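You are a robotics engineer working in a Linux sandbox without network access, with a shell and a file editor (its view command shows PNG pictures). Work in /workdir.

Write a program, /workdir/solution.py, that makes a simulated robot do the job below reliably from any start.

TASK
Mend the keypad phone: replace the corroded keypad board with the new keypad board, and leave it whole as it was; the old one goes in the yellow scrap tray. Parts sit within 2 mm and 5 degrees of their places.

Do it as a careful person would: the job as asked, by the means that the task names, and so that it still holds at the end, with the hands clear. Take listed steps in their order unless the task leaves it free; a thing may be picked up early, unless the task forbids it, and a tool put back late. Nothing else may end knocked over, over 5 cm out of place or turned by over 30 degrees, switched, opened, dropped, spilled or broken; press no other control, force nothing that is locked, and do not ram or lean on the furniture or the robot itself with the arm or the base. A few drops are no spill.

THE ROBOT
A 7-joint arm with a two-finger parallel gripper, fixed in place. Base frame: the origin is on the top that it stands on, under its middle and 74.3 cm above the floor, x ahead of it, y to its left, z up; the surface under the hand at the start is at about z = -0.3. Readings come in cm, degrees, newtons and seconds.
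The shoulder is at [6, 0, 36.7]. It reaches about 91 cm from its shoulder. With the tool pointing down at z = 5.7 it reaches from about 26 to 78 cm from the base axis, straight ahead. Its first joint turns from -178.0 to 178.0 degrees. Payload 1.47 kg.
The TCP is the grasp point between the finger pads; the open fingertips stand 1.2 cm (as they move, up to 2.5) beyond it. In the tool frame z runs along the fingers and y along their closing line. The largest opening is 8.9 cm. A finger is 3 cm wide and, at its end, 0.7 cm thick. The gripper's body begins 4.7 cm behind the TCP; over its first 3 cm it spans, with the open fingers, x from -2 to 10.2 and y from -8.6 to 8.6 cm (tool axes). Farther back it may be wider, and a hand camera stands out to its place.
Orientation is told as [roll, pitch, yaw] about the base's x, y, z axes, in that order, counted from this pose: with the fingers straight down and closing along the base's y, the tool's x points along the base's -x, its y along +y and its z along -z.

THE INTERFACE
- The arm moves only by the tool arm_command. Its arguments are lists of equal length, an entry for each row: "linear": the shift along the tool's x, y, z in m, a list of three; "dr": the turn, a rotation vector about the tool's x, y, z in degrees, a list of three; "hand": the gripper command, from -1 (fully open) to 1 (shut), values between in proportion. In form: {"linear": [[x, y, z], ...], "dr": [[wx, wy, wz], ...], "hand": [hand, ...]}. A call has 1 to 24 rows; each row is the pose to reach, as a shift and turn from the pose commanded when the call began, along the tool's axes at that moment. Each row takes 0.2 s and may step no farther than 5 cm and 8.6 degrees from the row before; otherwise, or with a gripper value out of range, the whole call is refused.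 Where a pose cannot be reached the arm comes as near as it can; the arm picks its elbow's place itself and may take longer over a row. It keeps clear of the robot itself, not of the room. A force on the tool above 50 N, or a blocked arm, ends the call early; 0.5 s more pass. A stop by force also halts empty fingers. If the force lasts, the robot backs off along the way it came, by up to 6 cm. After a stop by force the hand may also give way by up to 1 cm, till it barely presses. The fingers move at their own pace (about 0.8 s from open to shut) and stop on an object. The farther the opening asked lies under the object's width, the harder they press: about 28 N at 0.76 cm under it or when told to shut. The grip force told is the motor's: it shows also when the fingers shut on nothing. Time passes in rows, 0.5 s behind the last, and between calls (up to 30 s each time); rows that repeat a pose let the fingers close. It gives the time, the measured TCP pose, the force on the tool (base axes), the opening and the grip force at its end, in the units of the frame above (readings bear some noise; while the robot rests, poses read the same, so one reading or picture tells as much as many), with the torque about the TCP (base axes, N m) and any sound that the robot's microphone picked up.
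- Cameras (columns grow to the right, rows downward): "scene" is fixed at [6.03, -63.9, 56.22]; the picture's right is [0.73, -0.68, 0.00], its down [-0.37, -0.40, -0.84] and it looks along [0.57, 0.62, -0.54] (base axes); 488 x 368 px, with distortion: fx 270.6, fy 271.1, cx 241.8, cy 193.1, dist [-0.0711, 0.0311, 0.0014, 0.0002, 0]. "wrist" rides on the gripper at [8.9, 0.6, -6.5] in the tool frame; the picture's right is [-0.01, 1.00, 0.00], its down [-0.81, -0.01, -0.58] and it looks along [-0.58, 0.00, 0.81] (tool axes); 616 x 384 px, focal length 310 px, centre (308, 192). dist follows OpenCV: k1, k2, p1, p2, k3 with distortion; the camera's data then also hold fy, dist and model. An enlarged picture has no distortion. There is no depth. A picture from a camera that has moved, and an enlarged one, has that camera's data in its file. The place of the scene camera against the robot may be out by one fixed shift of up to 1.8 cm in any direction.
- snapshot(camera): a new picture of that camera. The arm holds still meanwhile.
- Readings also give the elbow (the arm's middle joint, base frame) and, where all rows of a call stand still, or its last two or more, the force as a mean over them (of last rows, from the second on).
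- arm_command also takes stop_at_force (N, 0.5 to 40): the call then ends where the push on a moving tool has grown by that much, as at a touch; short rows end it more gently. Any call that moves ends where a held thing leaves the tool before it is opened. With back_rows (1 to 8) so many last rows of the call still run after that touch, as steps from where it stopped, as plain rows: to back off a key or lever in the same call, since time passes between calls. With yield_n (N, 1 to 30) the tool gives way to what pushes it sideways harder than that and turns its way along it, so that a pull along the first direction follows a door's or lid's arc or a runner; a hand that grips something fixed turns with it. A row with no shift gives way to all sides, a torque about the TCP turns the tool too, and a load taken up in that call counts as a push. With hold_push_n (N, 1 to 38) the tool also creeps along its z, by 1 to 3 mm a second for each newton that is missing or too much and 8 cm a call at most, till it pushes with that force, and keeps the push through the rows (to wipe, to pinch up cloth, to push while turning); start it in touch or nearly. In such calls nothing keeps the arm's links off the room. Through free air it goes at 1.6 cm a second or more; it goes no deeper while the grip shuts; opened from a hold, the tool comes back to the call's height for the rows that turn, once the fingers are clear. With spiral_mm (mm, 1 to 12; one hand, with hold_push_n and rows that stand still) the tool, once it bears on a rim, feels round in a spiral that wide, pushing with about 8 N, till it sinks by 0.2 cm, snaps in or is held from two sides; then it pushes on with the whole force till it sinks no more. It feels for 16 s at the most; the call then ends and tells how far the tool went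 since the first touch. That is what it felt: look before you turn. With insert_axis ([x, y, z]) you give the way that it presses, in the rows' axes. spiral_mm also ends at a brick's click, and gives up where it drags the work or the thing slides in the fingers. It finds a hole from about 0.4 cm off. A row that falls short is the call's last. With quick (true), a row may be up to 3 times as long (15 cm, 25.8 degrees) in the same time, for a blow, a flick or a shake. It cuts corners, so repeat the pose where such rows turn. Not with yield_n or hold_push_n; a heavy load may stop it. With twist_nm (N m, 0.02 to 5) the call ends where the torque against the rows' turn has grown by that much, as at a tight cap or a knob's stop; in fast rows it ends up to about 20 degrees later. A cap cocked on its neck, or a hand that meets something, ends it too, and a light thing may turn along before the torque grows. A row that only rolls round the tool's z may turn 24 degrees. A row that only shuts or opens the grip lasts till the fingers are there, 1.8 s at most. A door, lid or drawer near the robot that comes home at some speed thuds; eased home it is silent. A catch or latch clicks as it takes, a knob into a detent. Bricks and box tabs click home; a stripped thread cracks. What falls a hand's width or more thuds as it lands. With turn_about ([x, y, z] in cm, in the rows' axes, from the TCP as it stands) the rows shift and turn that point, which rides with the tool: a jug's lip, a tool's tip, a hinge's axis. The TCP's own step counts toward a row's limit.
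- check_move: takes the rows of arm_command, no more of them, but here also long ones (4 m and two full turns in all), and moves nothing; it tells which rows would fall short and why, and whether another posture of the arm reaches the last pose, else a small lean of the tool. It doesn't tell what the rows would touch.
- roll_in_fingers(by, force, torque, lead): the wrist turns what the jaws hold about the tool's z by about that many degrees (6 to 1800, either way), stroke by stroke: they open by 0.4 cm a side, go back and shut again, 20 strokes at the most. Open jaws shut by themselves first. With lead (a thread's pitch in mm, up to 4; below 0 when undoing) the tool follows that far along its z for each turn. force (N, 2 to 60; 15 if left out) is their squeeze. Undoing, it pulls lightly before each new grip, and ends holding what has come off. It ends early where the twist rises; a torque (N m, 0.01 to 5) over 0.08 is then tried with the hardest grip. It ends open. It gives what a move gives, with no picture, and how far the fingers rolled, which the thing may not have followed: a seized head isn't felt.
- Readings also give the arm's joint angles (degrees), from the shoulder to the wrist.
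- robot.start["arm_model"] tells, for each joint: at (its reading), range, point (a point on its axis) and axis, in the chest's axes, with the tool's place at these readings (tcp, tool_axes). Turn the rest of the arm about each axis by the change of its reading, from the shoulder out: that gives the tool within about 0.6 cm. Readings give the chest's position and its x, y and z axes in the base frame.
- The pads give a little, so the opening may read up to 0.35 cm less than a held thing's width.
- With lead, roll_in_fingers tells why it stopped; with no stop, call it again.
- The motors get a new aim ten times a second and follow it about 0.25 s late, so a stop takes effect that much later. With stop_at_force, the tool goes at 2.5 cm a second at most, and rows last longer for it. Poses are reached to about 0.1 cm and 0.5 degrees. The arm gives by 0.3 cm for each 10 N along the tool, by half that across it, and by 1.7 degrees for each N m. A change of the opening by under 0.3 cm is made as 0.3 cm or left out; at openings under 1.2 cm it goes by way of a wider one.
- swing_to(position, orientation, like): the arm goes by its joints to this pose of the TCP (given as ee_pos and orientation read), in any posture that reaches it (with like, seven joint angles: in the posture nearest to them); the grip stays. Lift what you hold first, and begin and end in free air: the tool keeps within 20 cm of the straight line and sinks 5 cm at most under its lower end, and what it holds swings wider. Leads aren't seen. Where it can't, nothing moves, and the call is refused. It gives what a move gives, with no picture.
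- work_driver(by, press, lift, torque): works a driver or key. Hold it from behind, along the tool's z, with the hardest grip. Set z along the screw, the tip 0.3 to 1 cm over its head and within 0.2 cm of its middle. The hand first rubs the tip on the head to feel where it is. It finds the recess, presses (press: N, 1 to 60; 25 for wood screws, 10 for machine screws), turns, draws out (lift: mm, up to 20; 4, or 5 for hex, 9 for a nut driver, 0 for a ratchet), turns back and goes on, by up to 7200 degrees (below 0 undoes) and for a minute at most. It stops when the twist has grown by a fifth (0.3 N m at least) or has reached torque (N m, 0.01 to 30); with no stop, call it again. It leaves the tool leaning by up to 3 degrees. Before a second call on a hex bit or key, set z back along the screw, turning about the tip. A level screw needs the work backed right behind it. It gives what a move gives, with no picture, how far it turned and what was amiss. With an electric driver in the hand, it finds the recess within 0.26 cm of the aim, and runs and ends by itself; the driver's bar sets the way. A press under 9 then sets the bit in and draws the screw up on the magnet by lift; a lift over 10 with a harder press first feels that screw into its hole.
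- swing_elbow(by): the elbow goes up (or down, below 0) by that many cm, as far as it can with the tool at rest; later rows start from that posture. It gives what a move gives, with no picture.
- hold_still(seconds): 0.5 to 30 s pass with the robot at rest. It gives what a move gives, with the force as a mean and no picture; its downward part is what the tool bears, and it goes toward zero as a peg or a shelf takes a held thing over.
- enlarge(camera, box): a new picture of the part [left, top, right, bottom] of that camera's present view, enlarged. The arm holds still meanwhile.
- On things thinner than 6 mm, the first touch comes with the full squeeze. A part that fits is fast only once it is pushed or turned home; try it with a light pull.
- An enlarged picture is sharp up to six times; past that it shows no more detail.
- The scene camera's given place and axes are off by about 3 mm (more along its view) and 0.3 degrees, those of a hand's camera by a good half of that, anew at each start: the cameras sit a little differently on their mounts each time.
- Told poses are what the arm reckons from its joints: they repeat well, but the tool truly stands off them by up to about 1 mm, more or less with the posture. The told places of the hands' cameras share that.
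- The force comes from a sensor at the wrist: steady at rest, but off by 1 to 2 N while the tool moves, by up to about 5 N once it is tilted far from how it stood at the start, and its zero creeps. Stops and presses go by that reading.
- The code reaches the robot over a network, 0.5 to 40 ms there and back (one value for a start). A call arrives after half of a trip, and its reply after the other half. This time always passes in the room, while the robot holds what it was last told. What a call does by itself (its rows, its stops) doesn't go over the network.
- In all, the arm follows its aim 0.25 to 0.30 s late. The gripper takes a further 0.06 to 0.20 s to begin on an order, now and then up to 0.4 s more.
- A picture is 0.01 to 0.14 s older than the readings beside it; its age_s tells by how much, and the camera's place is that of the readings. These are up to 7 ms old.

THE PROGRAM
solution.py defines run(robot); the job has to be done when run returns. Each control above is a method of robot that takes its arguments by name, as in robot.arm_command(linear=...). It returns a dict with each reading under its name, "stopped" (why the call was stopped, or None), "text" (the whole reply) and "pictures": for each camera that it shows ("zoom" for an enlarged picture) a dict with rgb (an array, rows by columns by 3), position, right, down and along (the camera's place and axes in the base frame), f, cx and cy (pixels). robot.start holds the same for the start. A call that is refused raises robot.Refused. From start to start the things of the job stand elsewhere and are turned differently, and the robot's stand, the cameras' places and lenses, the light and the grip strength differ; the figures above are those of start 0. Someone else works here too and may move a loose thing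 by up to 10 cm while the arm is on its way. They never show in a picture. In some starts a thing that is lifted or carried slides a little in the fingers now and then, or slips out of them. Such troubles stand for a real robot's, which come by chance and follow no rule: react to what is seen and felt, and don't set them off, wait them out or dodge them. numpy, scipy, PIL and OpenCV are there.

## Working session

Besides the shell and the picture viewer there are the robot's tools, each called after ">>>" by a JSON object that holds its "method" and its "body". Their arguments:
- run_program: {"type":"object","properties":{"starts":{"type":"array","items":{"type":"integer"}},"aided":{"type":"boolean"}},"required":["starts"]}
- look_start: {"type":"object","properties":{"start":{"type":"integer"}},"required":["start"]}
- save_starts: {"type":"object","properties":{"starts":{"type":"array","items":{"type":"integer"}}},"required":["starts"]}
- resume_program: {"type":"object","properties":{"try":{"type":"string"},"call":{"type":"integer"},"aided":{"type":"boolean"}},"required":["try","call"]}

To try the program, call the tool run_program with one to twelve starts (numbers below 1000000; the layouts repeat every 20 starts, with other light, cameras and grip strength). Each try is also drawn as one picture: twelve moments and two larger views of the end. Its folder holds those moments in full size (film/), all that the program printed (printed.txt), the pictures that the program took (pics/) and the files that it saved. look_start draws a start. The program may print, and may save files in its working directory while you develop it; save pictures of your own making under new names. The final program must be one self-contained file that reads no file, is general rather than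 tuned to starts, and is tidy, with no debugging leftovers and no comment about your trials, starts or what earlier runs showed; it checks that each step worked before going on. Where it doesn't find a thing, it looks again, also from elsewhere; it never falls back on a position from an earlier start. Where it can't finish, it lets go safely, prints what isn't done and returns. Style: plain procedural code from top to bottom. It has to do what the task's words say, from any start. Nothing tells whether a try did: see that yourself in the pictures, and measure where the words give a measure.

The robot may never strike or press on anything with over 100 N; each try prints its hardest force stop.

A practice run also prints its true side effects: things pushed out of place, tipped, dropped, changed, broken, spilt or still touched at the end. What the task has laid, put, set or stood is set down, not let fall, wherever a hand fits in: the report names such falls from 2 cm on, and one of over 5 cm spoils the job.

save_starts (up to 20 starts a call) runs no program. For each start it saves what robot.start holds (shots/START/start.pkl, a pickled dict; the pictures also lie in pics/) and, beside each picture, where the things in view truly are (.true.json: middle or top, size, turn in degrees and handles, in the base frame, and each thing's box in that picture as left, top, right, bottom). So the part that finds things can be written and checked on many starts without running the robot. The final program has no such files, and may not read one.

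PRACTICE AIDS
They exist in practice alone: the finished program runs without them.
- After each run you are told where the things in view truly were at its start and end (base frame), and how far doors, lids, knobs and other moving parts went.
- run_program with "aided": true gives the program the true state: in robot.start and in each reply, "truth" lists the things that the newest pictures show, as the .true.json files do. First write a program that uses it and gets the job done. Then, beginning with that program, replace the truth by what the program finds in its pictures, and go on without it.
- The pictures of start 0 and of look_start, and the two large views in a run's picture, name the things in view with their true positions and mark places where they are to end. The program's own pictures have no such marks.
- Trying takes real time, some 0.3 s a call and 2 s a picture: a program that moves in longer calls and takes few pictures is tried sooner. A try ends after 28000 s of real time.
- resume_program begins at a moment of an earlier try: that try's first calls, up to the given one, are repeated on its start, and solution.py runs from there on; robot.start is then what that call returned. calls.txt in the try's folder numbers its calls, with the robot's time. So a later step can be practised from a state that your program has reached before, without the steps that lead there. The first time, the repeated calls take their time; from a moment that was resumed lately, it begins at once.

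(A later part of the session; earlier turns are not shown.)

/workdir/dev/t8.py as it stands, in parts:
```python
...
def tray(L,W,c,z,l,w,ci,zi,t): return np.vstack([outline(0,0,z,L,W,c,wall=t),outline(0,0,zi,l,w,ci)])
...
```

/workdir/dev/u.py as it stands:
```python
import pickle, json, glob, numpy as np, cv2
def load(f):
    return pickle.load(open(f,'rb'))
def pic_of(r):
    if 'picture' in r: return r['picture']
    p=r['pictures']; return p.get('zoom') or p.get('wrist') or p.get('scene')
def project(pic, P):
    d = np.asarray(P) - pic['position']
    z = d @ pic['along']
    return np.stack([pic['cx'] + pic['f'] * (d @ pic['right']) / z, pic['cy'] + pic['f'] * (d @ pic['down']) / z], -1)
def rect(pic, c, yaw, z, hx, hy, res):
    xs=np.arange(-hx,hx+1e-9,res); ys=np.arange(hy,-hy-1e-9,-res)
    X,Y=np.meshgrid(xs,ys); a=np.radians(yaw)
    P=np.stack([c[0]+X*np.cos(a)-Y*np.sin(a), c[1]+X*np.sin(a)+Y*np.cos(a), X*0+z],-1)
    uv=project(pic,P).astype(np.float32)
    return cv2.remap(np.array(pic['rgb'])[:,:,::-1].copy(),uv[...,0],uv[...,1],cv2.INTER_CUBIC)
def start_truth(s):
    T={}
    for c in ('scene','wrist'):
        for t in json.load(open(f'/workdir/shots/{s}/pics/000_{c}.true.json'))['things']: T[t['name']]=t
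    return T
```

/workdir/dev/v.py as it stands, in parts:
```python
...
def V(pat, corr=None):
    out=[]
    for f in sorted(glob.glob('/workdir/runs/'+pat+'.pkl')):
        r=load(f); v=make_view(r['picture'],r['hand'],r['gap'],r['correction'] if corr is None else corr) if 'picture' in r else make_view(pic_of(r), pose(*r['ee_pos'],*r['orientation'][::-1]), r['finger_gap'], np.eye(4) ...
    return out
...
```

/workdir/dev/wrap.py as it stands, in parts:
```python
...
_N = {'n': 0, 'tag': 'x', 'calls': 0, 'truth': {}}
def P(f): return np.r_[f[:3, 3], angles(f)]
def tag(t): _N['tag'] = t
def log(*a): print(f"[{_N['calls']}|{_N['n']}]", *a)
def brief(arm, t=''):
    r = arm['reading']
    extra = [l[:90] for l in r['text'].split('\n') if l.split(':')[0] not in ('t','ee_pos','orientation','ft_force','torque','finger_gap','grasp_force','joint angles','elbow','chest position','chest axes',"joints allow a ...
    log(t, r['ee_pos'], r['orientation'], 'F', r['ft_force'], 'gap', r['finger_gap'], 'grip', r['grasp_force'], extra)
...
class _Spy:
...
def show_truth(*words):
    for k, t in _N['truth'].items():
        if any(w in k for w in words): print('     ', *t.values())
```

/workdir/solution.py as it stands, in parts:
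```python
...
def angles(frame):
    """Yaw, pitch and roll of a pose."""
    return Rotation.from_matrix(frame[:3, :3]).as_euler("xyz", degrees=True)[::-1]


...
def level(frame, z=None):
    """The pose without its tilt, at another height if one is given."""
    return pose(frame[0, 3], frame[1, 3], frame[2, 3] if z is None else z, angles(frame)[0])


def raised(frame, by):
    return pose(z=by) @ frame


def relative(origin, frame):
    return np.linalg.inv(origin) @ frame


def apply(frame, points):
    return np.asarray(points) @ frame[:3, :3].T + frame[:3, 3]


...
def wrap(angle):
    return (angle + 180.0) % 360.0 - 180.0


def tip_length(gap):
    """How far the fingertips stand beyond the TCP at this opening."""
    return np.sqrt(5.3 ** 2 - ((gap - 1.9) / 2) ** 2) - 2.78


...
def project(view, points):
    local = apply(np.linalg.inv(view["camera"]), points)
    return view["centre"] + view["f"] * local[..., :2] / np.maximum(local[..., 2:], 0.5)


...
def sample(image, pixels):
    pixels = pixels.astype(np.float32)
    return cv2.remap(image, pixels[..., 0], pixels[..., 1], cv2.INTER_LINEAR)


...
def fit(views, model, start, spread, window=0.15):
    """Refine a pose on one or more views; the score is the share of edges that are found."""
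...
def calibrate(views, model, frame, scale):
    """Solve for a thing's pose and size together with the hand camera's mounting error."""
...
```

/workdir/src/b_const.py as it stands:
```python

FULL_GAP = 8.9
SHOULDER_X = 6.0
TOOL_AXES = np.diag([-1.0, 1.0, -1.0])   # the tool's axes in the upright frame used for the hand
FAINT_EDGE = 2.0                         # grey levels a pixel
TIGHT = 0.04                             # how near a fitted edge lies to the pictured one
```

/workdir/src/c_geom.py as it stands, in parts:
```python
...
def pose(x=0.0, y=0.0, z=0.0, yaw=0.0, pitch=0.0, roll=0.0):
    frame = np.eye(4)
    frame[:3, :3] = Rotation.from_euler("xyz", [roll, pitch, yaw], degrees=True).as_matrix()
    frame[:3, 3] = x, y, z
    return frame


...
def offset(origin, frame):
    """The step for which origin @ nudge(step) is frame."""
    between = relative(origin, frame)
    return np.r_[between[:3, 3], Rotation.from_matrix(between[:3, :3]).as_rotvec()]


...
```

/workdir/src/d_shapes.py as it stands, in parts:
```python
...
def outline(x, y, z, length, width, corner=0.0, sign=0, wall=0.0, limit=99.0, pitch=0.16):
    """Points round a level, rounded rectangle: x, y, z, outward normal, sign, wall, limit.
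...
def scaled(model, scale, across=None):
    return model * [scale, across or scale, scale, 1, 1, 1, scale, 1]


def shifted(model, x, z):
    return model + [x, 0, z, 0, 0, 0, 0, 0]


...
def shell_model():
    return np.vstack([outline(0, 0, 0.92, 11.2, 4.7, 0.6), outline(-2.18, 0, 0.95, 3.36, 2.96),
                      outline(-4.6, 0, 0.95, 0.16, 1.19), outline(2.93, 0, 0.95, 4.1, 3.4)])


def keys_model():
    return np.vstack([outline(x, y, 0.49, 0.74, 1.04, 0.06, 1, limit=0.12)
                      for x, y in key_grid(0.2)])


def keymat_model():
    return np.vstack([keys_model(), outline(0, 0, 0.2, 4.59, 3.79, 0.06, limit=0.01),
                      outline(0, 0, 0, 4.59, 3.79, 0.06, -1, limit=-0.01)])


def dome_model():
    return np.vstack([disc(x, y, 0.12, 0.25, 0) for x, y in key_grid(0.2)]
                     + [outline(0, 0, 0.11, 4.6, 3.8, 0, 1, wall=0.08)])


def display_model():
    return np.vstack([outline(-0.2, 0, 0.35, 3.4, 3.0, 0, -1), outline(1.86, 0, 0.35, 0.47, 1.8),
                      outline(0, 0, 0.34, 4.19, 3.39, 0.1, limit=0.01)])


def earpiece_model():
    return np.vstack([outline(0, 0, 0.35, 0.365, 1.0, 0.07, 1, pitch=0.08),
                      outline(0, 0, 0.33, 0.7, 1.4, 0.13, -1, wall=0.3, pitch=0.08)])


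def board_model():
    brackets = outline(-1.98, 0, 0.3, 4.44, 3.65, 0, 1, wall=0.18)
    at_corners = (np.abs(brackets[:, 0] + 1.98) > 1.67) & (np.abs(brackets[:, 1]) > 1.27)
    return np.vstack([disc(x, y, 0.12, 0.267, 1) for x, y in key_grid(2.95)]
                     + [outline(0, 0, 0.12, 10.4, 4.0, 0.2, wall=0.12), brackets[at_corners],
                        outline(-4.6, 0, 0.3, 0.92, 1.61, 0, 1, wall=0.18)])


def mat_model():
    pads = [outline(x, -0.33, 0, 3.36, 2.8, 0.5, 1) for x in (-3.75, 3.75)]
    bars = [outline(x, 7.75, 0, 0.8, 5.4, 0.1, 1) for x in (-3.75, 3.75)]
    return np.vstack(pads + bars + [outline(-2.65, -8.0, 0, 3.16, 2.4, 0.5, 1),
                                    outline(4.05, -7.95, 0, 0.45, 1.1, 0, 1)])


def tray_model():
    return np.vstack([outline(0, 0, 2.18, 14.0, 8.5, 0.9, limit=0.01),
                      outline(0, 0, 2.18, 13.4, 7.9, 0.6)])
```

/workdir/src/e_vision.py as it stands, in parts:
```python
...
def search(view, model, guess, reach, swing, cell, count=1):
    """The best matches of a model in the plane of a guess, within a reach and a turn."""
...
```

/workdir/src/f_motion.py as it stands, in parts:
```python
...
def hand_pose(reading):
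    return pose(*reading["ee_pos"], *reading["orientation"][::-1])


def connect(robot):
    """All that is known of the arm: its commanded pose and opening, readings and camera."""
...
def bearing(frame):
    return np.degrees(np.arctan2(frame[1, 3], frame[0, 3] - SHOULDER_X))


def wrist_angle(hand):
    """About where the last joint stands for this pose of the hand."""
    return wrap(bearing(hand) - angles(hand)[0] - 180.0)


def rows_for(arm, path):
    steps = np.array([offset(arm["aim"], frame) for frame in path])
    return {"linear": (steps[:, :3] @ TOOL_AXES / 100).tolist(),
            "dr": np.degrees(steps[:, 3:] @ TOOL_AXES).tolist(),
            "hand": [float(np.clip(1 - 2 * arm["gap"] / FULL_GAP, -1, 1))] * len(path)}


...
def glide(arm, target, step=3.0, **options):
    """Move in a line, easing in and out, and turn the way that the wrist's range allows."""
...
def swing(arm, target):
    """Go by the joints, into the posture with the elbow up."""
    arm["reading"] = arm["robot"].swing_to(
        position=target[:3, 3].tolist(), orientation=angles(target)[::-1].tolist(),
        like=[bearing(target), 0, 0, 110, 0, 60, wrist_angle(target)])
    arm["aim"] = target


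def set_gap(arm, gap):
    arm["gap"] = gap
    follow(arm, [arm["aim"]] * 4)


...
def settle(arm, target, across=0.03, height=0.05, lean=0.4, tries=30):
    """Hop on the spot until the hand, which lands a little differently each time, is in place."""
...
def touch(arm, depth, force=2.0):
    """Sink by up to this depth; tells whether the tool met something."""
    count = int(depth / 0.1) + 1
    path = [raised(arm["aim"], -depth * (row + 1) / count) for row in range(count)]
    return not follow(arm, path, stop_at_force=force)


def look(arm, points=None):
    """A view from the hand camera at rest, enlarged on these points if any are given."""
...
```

View /workdir/pics/m.png

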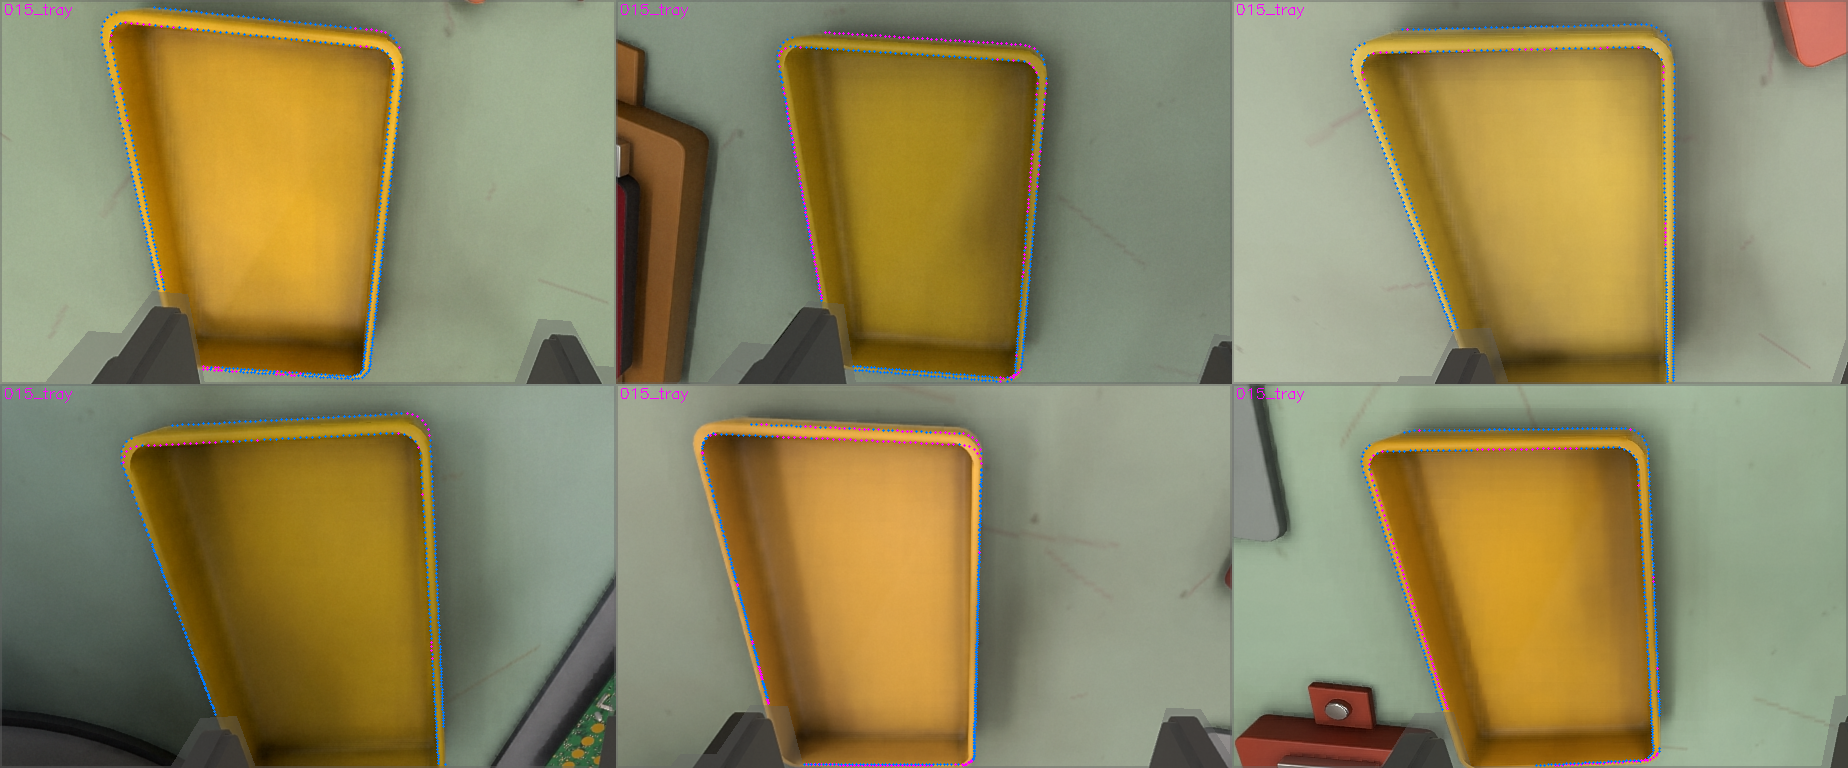

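```bash
cd /workdir && python - <<'EOF'
s=open('src/d_shapes.py').read()
s=s[:s.index('def mat_model(')]
s+='''def mat_model():
    pads = [outline(x, -0.33, 0, 3.32, 2.78, 0.5, 1) for x in (-3.75, 3.75)]
    bars = [outline(x, 7.7, 0, 0.77, 5.42, 0.1, 1) for x in (-3.75, 3.75)]
    return np.vstack(pads + bars + [outline(-2.76, -7.95, 0, 3.14, 2.39, 0.5, 1),
                                    outline(3.95, -7.95, 0, 0.45, 1.1, 0, 1)])


def tray_model():
    return np.vstack([outline(0, 0, 2.15, 13.9, 8.46, 0.8, wall=1.9),
                      outline(0, 0, 2.2, 13.4, 7.9, 0.6, pitch=0.4)])
'''
open('src/d_shapes.py','w').write(s)
EOF
cd dev; cat > t9.py <<'EOF'
from v import *
import time
cv2.setNumThreads(1)
PH=np.vstack([shell_model(),shifted(keys_model(),2.73,.54)])
runs=sorted(glob.glob('/workdir/runs/01[89]*'))[int(sys.argv[1])::2]
for run in runs:
  vs=V(run.split('/')[-1]+'/*survey'); T=load(sorted(glob.glob(run+'/*tray.pkl'))[0])['truth']; s=T['red front shell']['size'][0]/11.2; tz=T['spare parts mat']['foot_top_z'][0]
  out=[]
  for name,ms,z,yaw,sw,cell in (('red front shell',[scaled(PH,k) for k in (.95,1,1.05)],1.8,0,180,.2),('new keypad board',[scaled(board_model(),s)],tz+1.15,0,180,.2),('yellow scrap tray',[scaled(tray_model(),s)],tz,0,90,.3),('spare parts mat',[scaled(mat_model(),a,b) for a in (.96,1.04) for b in (.95,1,1.05)],tz+1.15,T['red front shell']['yaw'],6,.3)):
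    t=T[name]; c=np.array(t.get('centre',t.get('top'))[:2]); o=[]
    for v in (vs[1],vs[3]):
        t0=time.time()
        R=sorted([m for M in ms for m in search(v,M,pose(*v['camera'][:2,3],z,yaw),32,sw,cell,4)],key=lambda m:-m[0])
        good=[m[0] for m in R if np.linalg.norm(m[1][:2,3]-c)<1.2]; bad=[m[0] for m in R if np.linalg.norm(m[1][:2,3]-c)>4]
        o.append(f"{max(good+[0]):.2f}/{max(bad+[0]):.2f}")
    out.append(' '.join(o)+f' {time.time()-t0:.1f}s')
  print(run[-3:],' | '.join(out),flush=True)
EOF
python t9.py 0 & python t9.py 1; wait
```

```text
100 0.52/0.46 0.55/0.45 10.8s | 0.77/0.54 0.76/0.50 3.2s | 0.96/0.78 0.95/0.75 0.5s | 0.00/0.46 0.77/0.44 0.4s
rt7 0.51/0.41 0.53/0.47 11.0s | 0.64/0.48 0.78/0.75 3.5s | 0.96/0.00 0.97/0.76 0.5s | 0.77/0.47 0.00/0.46 0.4s
102 0.56/0.34 0.55/0.46 10.9s | 0.00/0.50 0.74/0.63 3.5s | 0.00/0.71 0.95/0.80 0.5s | 0.79/0.44 0.75/0.43 0.4s
101 0.54/0.51 0.52/0.51 10.8s | 0.82/0.51 0.85/0.50 3.4s | 0.95/0.76 0.95/0.83 0.5s | 0.71/0.49 0.00/0.49 0.5s
104 0.44/0.50 0.50/0.00 10.8s | 0.73/0.52 0.00/0.51 3.0s | 0.95/0.76 0.94/0.81 0.4s | 0.00/0.38 0.79/0.46 0.4s
103 0.52/0.38 0.50/0.48 10.9s | 0.00/0.67 0.74/0.54 3.2s | 0.00/0.78 0.93/0.78 0.4s | 0.69/0.49 0.00/0.42 0.4s
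105 0.46/0.48 0.43/0.45 11.0s | 0.47/0.45 0.69/0.45 2.8s | 0.00/0.78 0.96/0.79 0.4s | 0.71/0.44 0.00/0.46 0.5s
106 0.51/0.40 0.49/0.44 11.2s | 0.00/0.49 0.70/0.54 3.1s | 0.00/0.84 0.95/0.85 0.4s | 0.80/0.46 0.78/0.43 0.5s
109 0.52/0.47 0.51/0.48 10.9s | 0.78/0.66 0.71/0.62 3.4s | 0.76/0.75 0.95/0.00 0.5s | 0.77/0.48 0.63/0.51 0.4s
108 0.55/0.47 0.55/0.00 10.9s | 0.73/0.55 0.00/0.51 3.4s | 0.95/0.80 0.00/0.77 0.5s | 0.00/0.41 0.81/0.45 0.5s
110 0.53/0.41 0.52/0.47 10.7s | 0.70/0.68 0.73/0.54 2.9s | 0.00/0.75 0.93/0.77 0.4s | 0.71/0.47 0.44/0.45 0.5s
```

```bash
cd /workdir
cat > src/d_table.py <<'EOF'


# Each part at its nominal size. seat: x and z on the board (in the phone for the board and the
# shell). grip: x, fingertip height and pitch of the hand. width: between the gripped faces.
# room: how much wider the jaws open. squeeze: how much narrower they shut. rest: place on the mat.
PARTS = {
    "front shell": dict(model=shell_model(), size=(11.2, 4.7, 0.95), seat=(0, 0),
                        grip=(0, 0.16, 0), width=4.7, room=1.1, squeeze=0.9, rest=(0, 7.7, 0)),
    "keymat": dict(model=keymat_model(), size=(4.6, 3.8, 0.5), seat=(2.75, 0.24),
                   grip=(0.2, 0.2, 0), width=3.27, room=0.8, squeeze=0.08, rest=(-3.75, -0.33, 0)),
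    "dome sheet": dict(model=dome_model(), size=(4.6, 3.8, 0.12), seat=(2.75, 0.12),
                       grip=(0.1, -0.06, 0), width=3.8, room=0.7, squeeze=0.05,
                       rest=(3.75, -0.33, 0)),
    "display": dict(model=display_model(), size=(4.2, 3.4, 0.35), seat=(-1.98, 0.12),
                    grip=(0, 0.06, 0), width=3.4, room=0.8, squeeze=0.2, rest=(-2.76, -7.95, 0)),
    "earpiece": dict(model=earpiece_model(), size=(0.7, 1.4, 0.35), seat=(-4.6, 0.12),
                     grip=(1.15, 0.38, -11), width=1.4, room=0.6, squeeze=0.15,
                     rest=(1.0, -5.5, -0.8)),
    "old board": dict(model=board_model(), size=(10.4, 4.0, 0.3), seat=(0, 0.3),
                      grip=(0, -0.17, 0), width=4.0, room=0.7, squeeze=0.2),
}
PARTS["new board"] = PARTS["old board"]
EOF
cat > src/g_find.py <<'EOF'


# ---------------------------------------------------------------- finding things

def corners(frame, size, margin=0.0):
    return apply(frame, [(x * (size[0] / 2 + margin), y * (size[1] / 2 + margin), z * size[2])
                         for x in (-1, 1) for y in (-1, 1) for z in (0, 1)])


def extent(model):
    return np.abs(model[:, :3]).max(0) * [2, 2, 1]


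def best_matches(view, models, guesses, reach, swing, cell, count=1):
    found = [(score, frame, model) for model in models for guess in guesses
             for score, frame in search(view, model, guess, reach, swing, cell, count)]
    return sorted(found, key=lambda match: -match[0])


def colour_of(view, frame, model):
    """The name of the colour that most of a thing's top has."""
    length, width, _ = extent(model)
    x, y = np.meshgrid(np.linspace(-0.45, 0.45, 25) * length, np.linspace(-0.45, 0.45, 13) * width)
    points = apply(frame, np.stack([x, y, 0 * x + np.median(model[:, 2])], -1))
    red, green, blue = sample(view["rgb"], project(view, points)).reshape(-1, 3).T + 5
    shares = {"red": (red > 1.3 * green) & (blue > 0.75 * green),
              "yellow": (green > 1.3 * blue) & (green > 0.6 * red) & (red > 0.95 * green),
              "green": (green > 1.25 * red) & (green > 1.15 * blue)}
    name = max(shares, key=lambda key: shares[key].mean())
    return name if shares[name].mean() > 0.25 else None


def hunt(arm, name, colour, models, guess, turn, least):
    """Search from high above, from one lookout after another; gives the pose and its model."""
    lookouts = [pose(SHOULDER_X, yaw=angle) @ pose(radius, 0, LOOKOUT_Z, 180, 35)
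                for angle, radius in LOOKOUTS]
    for lookout in lookouts:
        if np.abs(lookout - arm["aim"]).max() > 1:
            glide(arm, raised(arm["aim"], LOOKOUT_Z + 3 - arm["aim"][2, 3]))
            swing(arm, lookout)
        view = look(arm)
        under = pose(*view["camera"][:2, 3], guess[2, 3], angles(guess)[0])
        middling = models[len(models) // 2]
        for rough, frame, _ in best_matches(view, [middling], [under], 32, turn, 0.25, 3):
            close = look(arm, corners(frame, extent(middling), 2.5))
            score, frame, model = best_matches(close, models, [frame], 1.2, 5, 0.08)[0]
            log('hunt', name, round(rough, 2), round(score, 2), P(frame)[:4], colour_of(close, frame, model)) #D
            if score > least and colour_of(close, frame, model) == colour:
                return frame, model
    raise RuntimeError(f"the {name} was not found")


def facing(*frames):
    """No turn or a half turn: the one that keeps the wrist nearer its middle at these poses."""
    return min(pose(), pose(yaw=180),
               key=lambda turn: max(abs(wrist_angle(frame @ turn)) for frame in frames))


def travel(arm, target, step=3.0):
    """Go to a pose, passing over the phone and keeping off tall things round the work."""
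    phone = arm["phone"]
    if arm["aim"][2, 3] > phone[2, 3] + 22:
        above = pose(*phone[:2, 3], arm["aim"][2, 3], bearing(phone) + 180)
        swing(arm, above)
        glide(arm, level(above, phone[2, 3] + 14))
    height = max(phone[2, 3] + CRUISE, target[2, 3])
    legs = [raised(arm["aim"], max(0, phone[2, 3] + CRUISE - arm["aim"][2, 3])),
            raised(target, height - target[2, 3]), target]
    if np.linalg.norm((target - arm["aim"])[:2, 3]) < 1:
        legs = [target]
    for leg in legs:
        if np.abs(leg - arm["aim"]).max() > 0.01 and not glide(arm, leg, step):
            return False
    return True


def find_phone(arm):
    """Find the phone, and learn from it the size of the parts and how the camera is mounted."""
    sizes = [scaled(shell_model(), size) for size in np.linspace(0.91, 1.09, 7)]
    arm["phone"], model = hunt(arm, "phone", "red", sizes, pose(z=1.8), 180, 0.7)
    scale = extent(model)[0] / extent(shell_model())[0]
    rough = arm["phone"]
    hands = [rough @ pose(yaw=90 * quarter) for quarter in range(4)]
    views = []
    for index, hand in enumerate(sorted(hands, key=wrist_angle)):
        hand = hand @ pose(yaw=wrist_angle(hand) - np.clip(wrist_angle(hand), -140, 140))
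        for height in (16, 7) if index % 2 == 0 else (7, 16):
            travel(arm, raised(hand, height))
            view = look(arm, corners(rough, extent(model), 0.5 if views else 2.0))
            guesses = [raised(rough, z) for z in ((0,) if views else np.linspace(-1.5, 1.5, 7))]
            _, found, model = best_matches(view, [model], guesses, 1.5, 4, 0.07)[0]
            rough, score = fit([view], model, found, [1, 1, 1, 0.5, 0.5, 10])
            log('cal', round(score, 2), P(rough)) #D
            view["found"] = rough
            if score > SEEN:
                views.append(view)
    if len(views) < 5:
        raise RuntimeError("the phone could not be measured")
    phone, arm["scale"], correction = calibrate(views, shell_model(), level(rough), scale)
    arm["phone"] = level(phone)
    error = feel_shell(arm) - phone[2, 3]
    log('CAL', P(phone), arm["scale"], P(correction), 'touch', error) #D
    told = views[0]["told"]
    arm["correction"] = relative(told, raised(told @ correction, error))
    arm["phone"] = raised(arm["phone"], error)


def over_shell(arm):
    """Bring the fingertips just over the shell's two long edges, clear of the keys and window."""
    set_gap(arm, 3.3 * arm["scale"])
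    top = PARTS["front shell"]["size"][2] * arm["scale"] + tip_length(arm["gap"])
    hand = arm["phone"] @ pose(x=-0.7 * arm["scale"], z=top) @ facing(arm["phone"])
    travel(arm, raised(hand, 1.2))
    raise_elbow(arm)
    return top


def feel_shell(arm):
    """The height of the foot of the shell on the phone, by a light touch on its top."""
    top = over_shell(arm)
    if not touch(arm, 2.2):
        raise RuntimeError("the shell was not felt where it was seen")
    rest(arm)
    brief(arm, 'felt') #D
    height = arm["reading"]["ee_pos"][2] - top
    glide(arm, raised(arm["aim"], 2))
    return height


def find_mat(arm):
    """The pose of the tops of the spare mat's rests, and how the mat is stretched."""
    sizes = np.linspace(0.925, 1.075, 5)
    models = [scaled(mat_model(), x, y) for x in sizes for y in sizes]
    return hunt(arm, "spare mat", None, models, raised(arm["phone"], -0.9), 12, 0.6)
EOF
cat >> src/f_motion.py <<'EOF'


def raise_elbow(arm):
    """Restore the usual posture, as the arm's small errors of place change with the posture."""
    log('elbow before', arm["reading"]["joint angles"]) #D
    arm["reading"] = arm["robot"].swing_elbow(by=20)
    brief(arm, str(arm["reading"]["joint angles"])) #D
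EOF
cat >> src/b_const.py <<'EOF'
SEEN = 0.5                               # share of a model's edges that show that it is there
CRUISE = 4.6                             # height of the TCP over the phone's seam when carrying
LOOKOUT_Z = 35.0
LOOKOUTS = [(20, 36), (15, 26), (20, 50), (50, 38), (-20, 40), (-20, 54), (50, 52), (80, 36)]
EOF
cat > dev/build.py <<'EOF'
"""build.py final | dev | exp [state.pkl]   (exp appends dev/m.py; state is embedded as _STATE)"""
import sys,glob,re,base64
mode=sys.argv[1]
src=''.join(open(f).read() for f in sorted(glob.glob('/workdir/src/*.py')))
if mode=='final':
    src=''.join(l for l in src.splitlines(True) if not l.rstrip().endswith('#D'))
else:
    src+=open('/workdir/dev/wrap.py').read()
    if len(sys.argv)>2: src+=f"\nimport base64\n_STATE=_pickle.loads(base64.b64decode({base64.b64encode(open(sys.argv[2],'rb').read())!r}))\n"
    if mode=='exp': src+=open('/workdir/dev/m.py').read()
    src+=open('/workdir/dev/tail.py').read()
compile(src,'solution.py','exec')
open('/workdir/solution.py','w').write(src)
EOF
cat >> dev/wrap.py <<'EOF'
def checkpoint(arm, name):
    _pickle.dump({**{k: v for k, v in arm.items() if k not in ('robot', 'lens', 'reading')}, '_calls': _N['calls']}, open(f"state_{name.replace(' ','_')}_{_N['calls']}.st", 'wb'))
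def restore(robot):
    _N['calls'] = _STATE['_calls']
    arm = connect(robot); arm.update(_STATE); return arm
EOF
cat > dev/tail.py <<'EOF'


_run = run
def run(robot):
    try:
        _run(_Spy(robot))
    finally:
        print(' ' * 1500 + '\n'.join(_N.get('notes', [])))
EOF
cat > dev/m.py <<'EOF'

def run(robot):
    arm = connect(robot)
    tag('phone'); find_phone(arm); checkpoint(arm, 'phone')
    tag('mat'); m, M = find_mat(arm); log(P(m), extent(M)/extent(mat_model()))
    s = arm['scale']
    hunt(arm, 'new board', 'green', [scaled(board_model(), s)], raised(arm['phone'], -0.9), 180, .6)
    hunt(arm, 'tray', 'yellow', [scaled(tray_model(), s)], raised(arm['phone'], -2.1*s), 90, .6)
    travel(arm, raised(arm['phone'], 8))
    for r in (40, 70, 73, 76, 17, 14):
        h = pose(6, yaw=20) @ pose(r, 0, 3.5, 200)
        c = robot.check_move(**rows_for(arm, [h])); log(r, {k: v for k, v in c.items() if k != 'truth'})
EOF
python dev/build.py exp
```

```text
(no output)
```

>>> {"method": "run_program", "body": {"starts": [7], "aided": true}}

```text
start 7: the program ran to its end; ended at 107 s after 77 calls; force stops 0; side effects: none; picture: runs/021_start7/film.png
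truly, at the start (base frame, cm): new keypad board middle [39.9, -6.3, 1.0], turned -127.0 degrees; rubber keymat middle [49.1, 9.8, 2.6], turned -132.0 degrees; red front shell middle [51.0, 11.9, 2.3], turned -132.0 degrees; yellow scrap tray top [34.5, 15.0, 0.0], turned 180.0 degrees; yellow scrap tray middle [34.5, 15.0, 0.8], turned 180.0 degrees; circuit board mat middle [42.9, -8.5, 0.2], turned -127.0 degrees; spare parts mat middle [64.4, 25.5, 0.2], turned -132.0 degrees; keypad phone leaflet middle [72.0, -6.0, 13.6], turned -131.0 degrees
truly, at the end (base frame, cm): new keypad board middle [39.9, -6.3, 1.0], turned -127.0 degrees; rubber keymat middle [49.1, 9.8, 2.6], turned -132.0 degrees; red front shell middle [51.0, 11.9, 2.3], turned -132.0 degrees; yellow scrap tray top [34.5, 15.0, 0.0], turned 180.0 degrees; yellow scrap tray middle [34.5, 15.0, 0.8], turned 180.0 degrees; spare parts mat middle [64.4, 25.5, 0.2], turned -132.0 degrees; circuit board mat middle [42.9, -8.5, 0.2], turned -127.0 degrees; keypad phone leaflet middle [72.0, -6.0, 13.6], turned -131.0 degrees; camera bezel middle [73.7, 36.6, 0.9], turned -132.0 degrees; copper heat plate middle [78.3, 32.2, 0.9], turned -132.0 degrees; narrow cover plate middle [81.3, 35.5, 0.9], turned -132.0 degrees; loudspeaker box middle [77.1, 40.4, 1.0], turned -132.0 degrees; small parts mat middle [77.3, 40.0, 0.2], turned -132.0 degrees; link ribbon middle [86.0, 32.3, 1.0], turned -132.0 degrees; charging board middle [80.3, 44.0, 1.0], turned -132.0 degrees; wide cover plate middle [84.8, 39.4, 0.9], turned -132.0 degrees
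y [19.0, -23.0, 0.0] degrees about the base axes)', 'would fall short': 'row 1 (row 1: the arm is stretched; short by 1.1 cm and 0.0 degrees; no clear posture reaches the last pose from here; it does with the tool turned by [19.0, -23.0, 0.0] degrees about the base axes)', 'pictures': {}}
[75|21] 76 {'stopped': None, 'text': 'would fall short: row 1 (row 1: the arm is stretched; short by 4.1 cm and 1.0 degrees; no clear posture reaches the last pose from here; it does with the tool turned by [19.0, -23.0, 0.0] degrees about the base axes)', 'would fall short': 'row 1 (row 1: the arm is stretched; short by 4.1 cm and 1.0 degrees; no clear posture reaches the last pose from here; it does with the tool turned by [19.0, -23.0, 0.0] degrees about the base axes)', 'pictures': {}}
[76|21] 17 {'stopped': None, 'text': 'every row is in reach', 'every row is in reach': '', 'pictures': {}}
[77|21] 14 {'stopped': None, 'text': 'every row is in reach', 'every row is in reach': '', 'pictures': {}}
```

```bash
cd /workdir && cat runs/021*/printed.txt | cut -c1-600
```

```text
[8|3] hunt phone 0.72 0.89 [  51.065   11.835    1.8   -131.333] red
[14|4] cal 0.76 [  51.121   11.985    1.586 -131.57     0.008    0.087]
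[17|5] cal 0.76 [  51.129   11.998    1.709 -131.586    0.009   -0.052]
[20|6] cal 0.72 [  51.017   11.838    1.704 -131.578    0.202    0.01 ]
[23|7] cal 0.7 [  51.029   11.882    1.608 -131.574    0.107    0.005]
[26|8] cal 0.78 [  50.851   11.924    1.617 -131.594   -0.009    0.043]
[29|9] cal 0.78 [  50.838   11.935    1.719 -131.573   -0.135    0.029]
[32|10] cal 0.81 [  50.918   12.092    1.719 -131.553   -0.04    -0.068]
[35|11] cal 0.82 [  50.892   12.063    1.611 -131.599    0.053   -0.072]
[38|11] elbow before [16.7, 29.2, -1.1, 127.5, 1.1, 23.3, -33.8]
[39|11] [16.7, 29.2, -1.2, 127.5, 1.1, 23.3, -33.8] [51.46, 12.49, 6.66] [0.1, 0.0, -131.6] F [0.0, -0.2, 0.1] gap 3.46 grip 0.0 ['out of reach, approached as far as the arm can: row 1']
[41|11] felt [51.51, 12.5, 5.23] [0.1, 0.0, -131.6] F [-0.1, -0.2, 0.5] gap 3.46 grip 0.1 []
[42|11] CAL [  50.975   11.966    1.991 -131.609    0.006   -0.022] 1.0492149784801932 [-0.116  0.031 -0.113  0.022  0.005 -0.122] touch -0.22017764393524342
[48|13] hunt spare mat 0.68 0.97 [  64.282   25.422    0.871 -131.609] None
solution.py:692: RuntimeWarning: invalid value encountered in divide
  tag('mat'); m, M = find_mat(arm); log(P(m), extent(M)/extent(mat_model()))
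[48|13] [  64.282   25.422    0.871 -131.609    0.       0.   ] [0.925 1.      nan]
[52|15] hunt new board 0.45 0.58 [  51.014   11.975    0.871 -131.609] red
[54|16] hunt new board 0.44 0.38 [  68.874   -2.681    0.871 -141.194] None
[56|17] hunt new board 0.43 0.51 [46.856  7.316  0.871 47.995] red
[62|19] hunt new board 0.72 0.92 [  39.968   -6.384    0.871 -126.212] green
[68|21] hunt tray 0.91 0.98 [ 34.469  14.967  -0.432 179.743] yellow
[72|21] 40 {'stopped': None, 'text': 'every row is in reach', 'every row is in reach': '', 'pictures': {}}
[73|21] 70 {'stopped': None, 'text': 'every row is in reach', 'every row is in reach': '', 'pictures': {}}
[74|21] 73 {'stopped': None, 'text': 'would fall short: row 1 (row 1: the arm is stretched; short by 1.1 cm and 0.0 degrees; no clear posture reaches the last pose from here; it does with the tool turned by [19.0, -23.0, 0.0] degrees about the base axes)', 'would fall short': 'row 1 (row 1: the arm is stretched; short by 1.1 cm and 0.0 degrees; no clear posture reaches the last pose from here; it does with the tool turned by [19.0, -23.0, 0.0] degrees about the base axes)', 'pictures': {}}
[75|21] 76 {'stopped': None, 'text': 'would fall short: row 1 (row 1: the arm is stretched; short by 4.1 cm and 1.0 degrees; no clear posture reaches the last pose from here; it does with the tool turned by [19.0, -23.0, 0.0] degrees about the base axes)', 'would fall short': 'row 1 (row 1: the arm is stretched; short by 4.1 cm and 1.0 degrees; no clear posture reaches the last pose from here; it does with the tool turned by [19.0, -23.0, 0.0] degrees about the base axes)', 'pictures': {}}
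[76|21] 17 {'stopped': None, 'text': 'every row is in reach', 'every row is in reach': '', 'pictures': {}}
[77|21] 14 {'stopped': None, 'text': 'every row is in reach', 'every row is in reach': '', 'pictures': {}}
                                                                                                                                                                                                                                                                                                                                                                                                                                                                                                                                                                                                                        
```

```bash
cd /workdir && python - <<'EOF'
s=open('dev/wrap.py').read()
s=s.replace('''def log(*a): print(f"[{_N['calls']}|{_N['n']}]", *a)''','''def log(*a):
    with open('log.txt', 'a') as f: print(f"[{_N['calls']}|{_N['n']}]", *a, file=f)''')
s=s.replace("print('     ', *t.values())","log('   TRUE', *t.values())")
open('dev/wrap.py','w').write(s)
EOF
cat > dev/tail.py <<'EOF'


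_run = run
def run(robot):
    _run(_Spy(robot))
EOF
cat > src/h_handle.py <<'EOF'


# ---------------------------------------------------------------- handling parts

def sized_parts(scale):
    """The table of parts at the size that they have here."""
    parts = {}
    for name, part in PARTS.items():
        x, height, pitch = part["grip"]
        width = part["width"] * scale
        parts[name] = dict(
            part, name=name, model=scaled(part["model"], scale), width=width,
            size=np.multiply(part["size"], scale),
            seat=pose(part["seat"][0] * scale, 0, part["seat"][1] * scale),
            grip=pose(x, 0, height, 0, pitch) @ pose(z=tip_length(width)))
    return parts


def measure(views, model, guess, reach=0.8, turn=8):
    """A thing's pose near a guess. It keeps the guess's height and tilt unless it plainly differs."""
    size = extent(model)[:2].max()
    found = search(views[-1], model, guess, reach, turn, 0.03 if size < 6 else 0.05, 3)
    flat, flat_score = max((fit(views, model, frame, [1, 1, 1e-3, 0.01, 0.01, 10])
                            for _, frame in found), key=lambda match: match[1])
    free, free_score = fit(views, model, flat, [1, 1, 0.5, 5, 5, 10])
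    step = offset(flat, free)
    log('  measure', P(relative(guess, flat))[[0,1,3]], round(flat_score, 2), 'free', P(relative(flat, free)), round(free_score, 2)) #D
    if free_score > flat_score + 0.05 and abs(step[2]) + np.hypot(*step[3:5]) * size / 2 > 0.14:
        return free, free_score
    return flat, flat_score


def inspect(arm, part, guess, heights=(5.5,)):
    """Look closely at where a part is thought to lie."""
    views = []
    for height in heights:
        travel(arm, raised(level(guess), height) @ part["turn"])
        views.append(look(arm, corners(guess, part["size"], 0.8)))
    return measure(views, part["model"], guess)


def in_hand(arm, part, held):
    """How a part sits in the hand, given how it should; None if it is not there."""
    view = look(arm, corners(hand_pose(arm["reading"]) @ held, part["size"], 0.8))
    frame, score = measure([view], part["model"], view["hand"] @ held, 0.5)
    return relative(view["hand"], frame) if score > SEEN else None


def rehearse_grip(arm, wide, narrow):
    """The jaws stop in steps that shift with each full opening: find steps that suit a soft part."""
    for attempt in range(20):
        set_gap(arm, wide)
        set_gap(arm, narrow)
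        if abs(arm["reading"]["finger_gap"] - narrow) < 0.018 + 0.001 * attempt:
            break
        set_gap(arm, FULL_GAP - 0.13 * attempt)
    log('  rehearsed', attempt, round(narrow, 3), arm["reading"]["finger_gap"]) #D
EOF
cat > dev/m.py <<'EOF'

def orbit(arm, name, frame, size):
    tag(name+'_orb')
    for hand in sorted([frame @ pose(yaw=90*q) for q in range(4)], key=wrist_angle):
        hand = hand @ pose(yaw=wrist_angle(hand) - np.clip(wrist_angle(hand), -140, 140))
        travel(arm, raised(hand, 5.5)); look(arm, corners(frame, size, .5))
    travel(arm, raised(frame, 5.5) @ facing(frame)); raise_elbow(arm)

def move_part(arm, name, guess, target, orb=True):
    part = arm['parts'][name]; part['turn'] = facing(guess, target)
    if orb: set_gap(arm, 8.9); orbit(arm, name.split()[-1], guess, part['size'])
    tag(name.split()[-1])
    f, q = inspect(arm, part, guess)
    wide, narrow = part['width'] + part['room'], part['width'] - part['squeeze']
    if part['squeeze'] < .1: rehearse_grip(arm, wide, narrow)
    set_gap(arm, wide)
    hand = f @ part['grip'] @ part['turn']
    settle(arm, raised(hand, 1.0), .05, .1); settle(arm, hand, .025, .02); brief(arm, 'settled')
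    set_gap(arm, narrow); brief(arm, 'grip')
    held = relative(hand_pose(arm['reading']), f)
    glide(arm, raised(arm['aim'], 1.3), .15); brief(arm, 'lift')
    h = in_hand(arm, part, held); show_truth(name, 'corroded')
    if h is None: return
    hand = target @ np.linalg.inv(h)
    travel(arm, raised(hand, .6), 1.5); in_hand(arm, part, h)
    touch(arm, 1.0, 1.5); brief(arm, 'down'); log(P(relative(target, hand_pose(arm['reading']) @ h)))
    set_gap(arm, wide); glide(arm, raised(arm['aim'], 1.5), .5)
    inspect(arm, part, target); show_truth(name)

def run(robot):
    arm = restore(robot); s = arm['scale']
    tag('mat'); m, M = find_mat(arm)
    arm['mat'] = m; arm['stretch'] = np.r_[extent(M)[:2]/extent(mat_model())[:2], 1]
    parts = arm['parts'] = sized_parts(s)
    move_part(arm, 'front shell', arm['phone'], m @ pose(*(parts['front shell']['rest'] * arm['stretch'])), False)
    travel(arm, raised(arm['phone'], 6)); checkpoint(arm, 'shell')
    board = arm['phone'] @ parts['old board']['seat']
    move_part(arm, 'keymat', board @ parts['keymat']['seat'], m @ pose(*(parts['keymat']['rest'] * arm['stretch'])))
    travel(arm, raised(arm['phone'], 6)); checkpoint(arm, 'keymat')
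    set_gap(arm, 8.9); orbit(arm, 'sheet', board @ parts['dome sheet']['seat'], parts['dome sheet']['size'])
    move_part(arm, 'display', board @ parts['display']['seat'], m @ pose(*(parts['display']['rest'] * arm['stretch'])))
    set_gap(arm, 8.9); orbit(arm, 'earpiece', board @ parts['earpiece']['seat'], (1.5,3.5,.3))
    travel(arm, raised(arm['phone'], 6)); checkpoint(arm, 'display')
EOF
python dev/build.py exp runs/021*/state_phone*.st; ls runs/021*/*.st
```

```text
runs/021_start7/state_phone_42.st
```

>>> {"method": "resume_program", "body": {"try": "021_start7", "call": 42, "aided": true}}

```text
start 7: the program ran to its end; ended at 374 s after 182 calls; force stops 0; side effects: none; picture: runs/022_start7/film.png
truly, at the start (base frame, cm): new keypad board middle [39.9, -6.3, 1.0], turned -127.0 degrees; rubber keymat middle [49.1, 9.8, 2.6], turned -132.0 degrees; red front shell middle [51.0, 11.9, 2.3], turned -132.0 degrees; yellow scrap tray top [34.5, 15.0, 0.0], turned 180.0 degrees; yellow scrap tray middle [34.5, 15.0, 0.8], turned 180.0 degrees; circuit board mat middle [42.9, -8.5, 0.2], turned -127.0 degrees; spare parts mat middle [64.4, 25.5, 0.2], turned -132.0 degrees; keypad phone leaflet middle [72.0, -6.0, 13.6], turned -131.0 degrees
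truly, at the end (base frame, cm): new keypad board middle [39.9, -6.3, 1.0], turned -127.0 degrees; oblong earpiece middle [54.2, 15.6, 2.4], turned -132.0 degrees; small display middle [60.1, 32.6, 1.0], turned -132.0 degrees; white dome sheet middle [49.1, 9.7, 2.3], turned -131.0 degrees; rubber keymat middle [66.3, 28.3, 1.1], turned -132.0 degrees; red front shell middle [70.1, 20.3, 1.3], turned -132.0 degrees; corroded keypad board middle [51.0, 11.9, 2.4], turned -132.0 degrees; yellow scrap tray top [34.5, 15.0, 0.0], turned 180.0 degrees; yellow scrap tray middle [34.5, 15.0, 0.8], turned 180.0 degrees; spare parts mat middle [64.4, 25.5, 0.2], turned -132.0 degrees; circuit board mat middle [42.9, -8.5, 0.2], turned -127.0 degrees; keypad phone leaflet middle [72.0, -6.0, 13.6], turned -131.0 degrees; camera bezel middle [73.7, 36.6, 0.9], turned -132.0 degrees; copper heat plate middle [78.3, 32.2, 0.9], turned -132.0 degrees; narrow cover plate middle [81.3, 35.5, 0.9], turned -132.0 degrees; loudspeaker box middle [77.1, 40.4, 1.0], turned -132.0 degrees
```

```bash
cd /workdir && cat runs/022*/log.txt | cut -c1-200
```

```text
[50|3] hunt spare mat 0.7 0.96 [  64.289   25.455    0.871 -131.609] None
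[55|4]   measure [ 0.    -0.032  0.016] 0.68 free [-0.026  0.002  0.025  0.017 -0.023  0.242] 0.67
[74|4] settled [50.95, 11.98, 4.22] [0.0, 0.1, -131.5] F [-0.5, -0.2, 0.4] gap 6.07 grip 0.0 []
[75|4] grip [50.98, 11.96, 4.24] [0.0, 0.1, -131.5] F [0.7, -0.8, 0.8] gap 4.92 grip 23.9 []
[76|4] lift [50.87, 12.0, 5.48] [0.0, 0.1, -131.5] F [-0.6, -0.5, 0.0] gap 4.92 grip 23.9 ['heard: pop']
[78|5]   measure [0.023 0.033 0.061] 0.61 free [-0.002 -0.001  0.006  0.009  0.106 -0.031] 0.62
[78|5]    TRUE red front shell [51.0, 12.0, 3.6] [11.7, 4.9, 1.0] -132.0 0 [3.1, 4.1]
[78|5]    TRUE corroded keypad board [51.0, 11.9, 2.4] [10.9, 4.2, 0.5] -132.0 0 [2.1, 2.6]
[83|6]   measure [-0.037 -0.019  0.024] 0.63 free [ 0.032  0.001 -0.013  0.     0.059 -0.031] 0.65
[84|6] down [70.1, 20.34, 3.3] [0.0, 0.1, -131.5] F [-0.1, -0.3, 0.5] gap 4.92 grip 24.3 ['stopped in row 9: the force on the tool changed by as much as was asked; the commanded pos']
[84|6] [-0.013  0.035 -0.04   0.077  0.001 -0.   ]
[89|7]   measure [-0.072  0.015  0.11 ] 0.65 free [ 0.052  0.006 -0.044  0.     0.053  0.286] 0.7
[89|7]    TRUE red front shell [70.1, 20.3, 1.3] [11.7, 4.9, 1.0] -132.0 0 [0.8, 1.8]
[105|11] elbow before [4.5, 24.0, 7.5, 134.3, -8.1, 22.2, -29.4]
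[106|11] [4.5, 24.0, 7.5, 134.3, -8.1, 22.2, -29.4] [48.97, 9.82, 7.82] [0.0, -0.1, -131.8] F [0.1, 0.0, 0.3] gap 8.84 grip 0.0 ['out of reach, approached as far as the arm can: row 1']
[108|12]   measure [-0.063 -0.008 -0.021] 0.74 free [ 0.062  0.004 -0.08   0.008 -0.294  0.037] 0.8
[119|12]   rehearsed 3 3.351 3.33
[133|12] settled [48.96, 9.72, 5.01] [0.0, -0.1, -131.8] F [0.0, -0.3, 0.2] gap 4.22 grip 0.0 []
[134|12] grip [48.97, 9.7, 5.02] [-0.1, 0.1, -131.6] F [-0.2, 0.0, 0.2] gap 3.37 grip 1.1 []
[135|12] lift [48.97, 9.68, 6.33] [-0.1, 0.1, -131.6] F [0.1, -0.3, 0.0] gap 3.37 grip 0.9 []
[137|13]   measure [0.055 0.013 0.044] 0.69 free [ 0.097  0.003 -0.096  0.07  -0.698  0.037] 0.74
[137|13]    TRUE rubber keymat [49.1, 9.8, 3.9] [4.8, 4.0, 0.5] -132.0 0 [3.6, 4.2]
[137|13]    TRUE corroded keypad board [51.0, 11.9, 2.4] [10.9, 4.2, 0.5] -132.0 0 [2.1, 2.6]
[143|14]   measure [-0.057  0.022 -0.065] 0.69 free [ 0.131  0.002 -0.132  0.114 -0.687 -0.062] 0.78
[144|14] down [66.23, 28.16, 3.48] [-0.1, 0.0, -131.6] F [-0.1, -0.3, 0.7] gap 3.37 grip 0.2 ['stopped in row 11: the force on the tool changed by as much as was asked; the commanded po']
[144|14] [ 0.014 -0.016 -0.074  0.023 -0.1   -0.   ]
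[149|15]   measure [-0.076 -0.031 -0.015] 0.69 free [ 0.089 -0.    -0.117  0.053 -0.14  -0.071] 0.84
[149|15]    TRUE rubber keymat [66.3, 28.3, 1.1] [4.8, 4.0, 0.5] -132.0 0 [0.8, 1.4]
[165|19] elbow before [3.9, 24.4, 7.8, 134.4, -8.8, 21.3, -28.9]
[166|19] [3.9, 24.4, 7.8, 134.4, -8.8, 21.3, -28.9] [49.07, 9.81, 7.58] [0.1, 0.3, -131.8] F [-0.1, -0.1, 0.5] gap 8.88 grip 0.0 ['out of reach, approached as far as the arm can: row 1']
[181|23] elbow before [9.1, 29.3, 6.6, 125.1, -7.3, 25.9, -27.1]
[182|23] [9.1, 29.2, 6.5, 125.2, -7.4, 25.9, -27.0] [52.37, 13.47, 7.6] [0.0, 0.0, -131.5] F [0.0, 0.0, 0.7] gap 8.88 grip 0.0 ['out of reach, approached as far as the arm can: row 1']
[184|24]   measure [-0.015 -0.005  0.01 ] 0.84 free [ 0.062 -0.005 -0.078  0.052 -0.157  0.035] 0.93
[192|24] settled [52.39, 13.53, 4.71] [0.0, 0.0, -131.5] F [-0.1, -0.3, 0.5] gap 4.39 grip 0.0 []
[193|24] grip [52.4, 13.53, 4.71] [0.0, 0.0, -131.5] F [0.0, -0.4, 0.4] gap 3.56 grip 17.9 []
[194|24] lift [52.37, 13.51, 6.08] [0.0, 0.0, -131.5] F [0.0, -0.4, 0.5] gap 3.56 grip 17.7 []
[196|25]   measure [-0.057  0.005  0.09 ] 0.83 free [ 0.044  0.001 -0.031  0.059  0.262  0.111] 0.96
[196|25]    TRUE corroded keypad board [51.0, 11.9, 2.4] [10.9, 4.2, 0.5] -132.0 0 [2.1, 2.6]
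[196|25]    TRUE small display [52.4, 13.5, 3.8] [4.4, 3.6, 0.4] -132.0 0 [3.6, 3.9]
[201|26]   measure [-0.009 -0.012  0.033] 0.81 free [ 0.055  0.002 -0.041 -0.006  0.27   0.048] 0.97
[202|26] down [60.07, 32.64, 3.32] [0.0, 0.0, -131.5] F [0.0, -0.2, 1.0] gap 3.56 grip 18.1 ['stopped in row 11: the force on the tool changed by as much as was asked; the commanded po']
[202|26] [-0.051 -0.003 -0.049  0.1    0.     0.   ]
[207|27]   measure [-0.051  0.032  0.073] 0.74 free [ 0.078 -0.003 -0.094  0.099  0.034  0.073] 0.93
[207|27]    TRUE small display [60.1, 32.6, 1.0] [4.4, 3.6, 0.4] -132.0 0 [0.8, 1.2]
[222|31] elbow before [8.8, 32.3, 8.6, 119.7, -9.3, 28.6, -23.9]
[223|31] [8.9, 32.3, 8.6, 119.7, -9.3, 28.6, -23.9] [54.14, 15.48, 7.59] [-0.1, 0.1, -131.7] F [0.0, -0.3, 0.9] gap 8.88 grip 0.1 ['out of reach, approached as far as the arm can: row 1']
```

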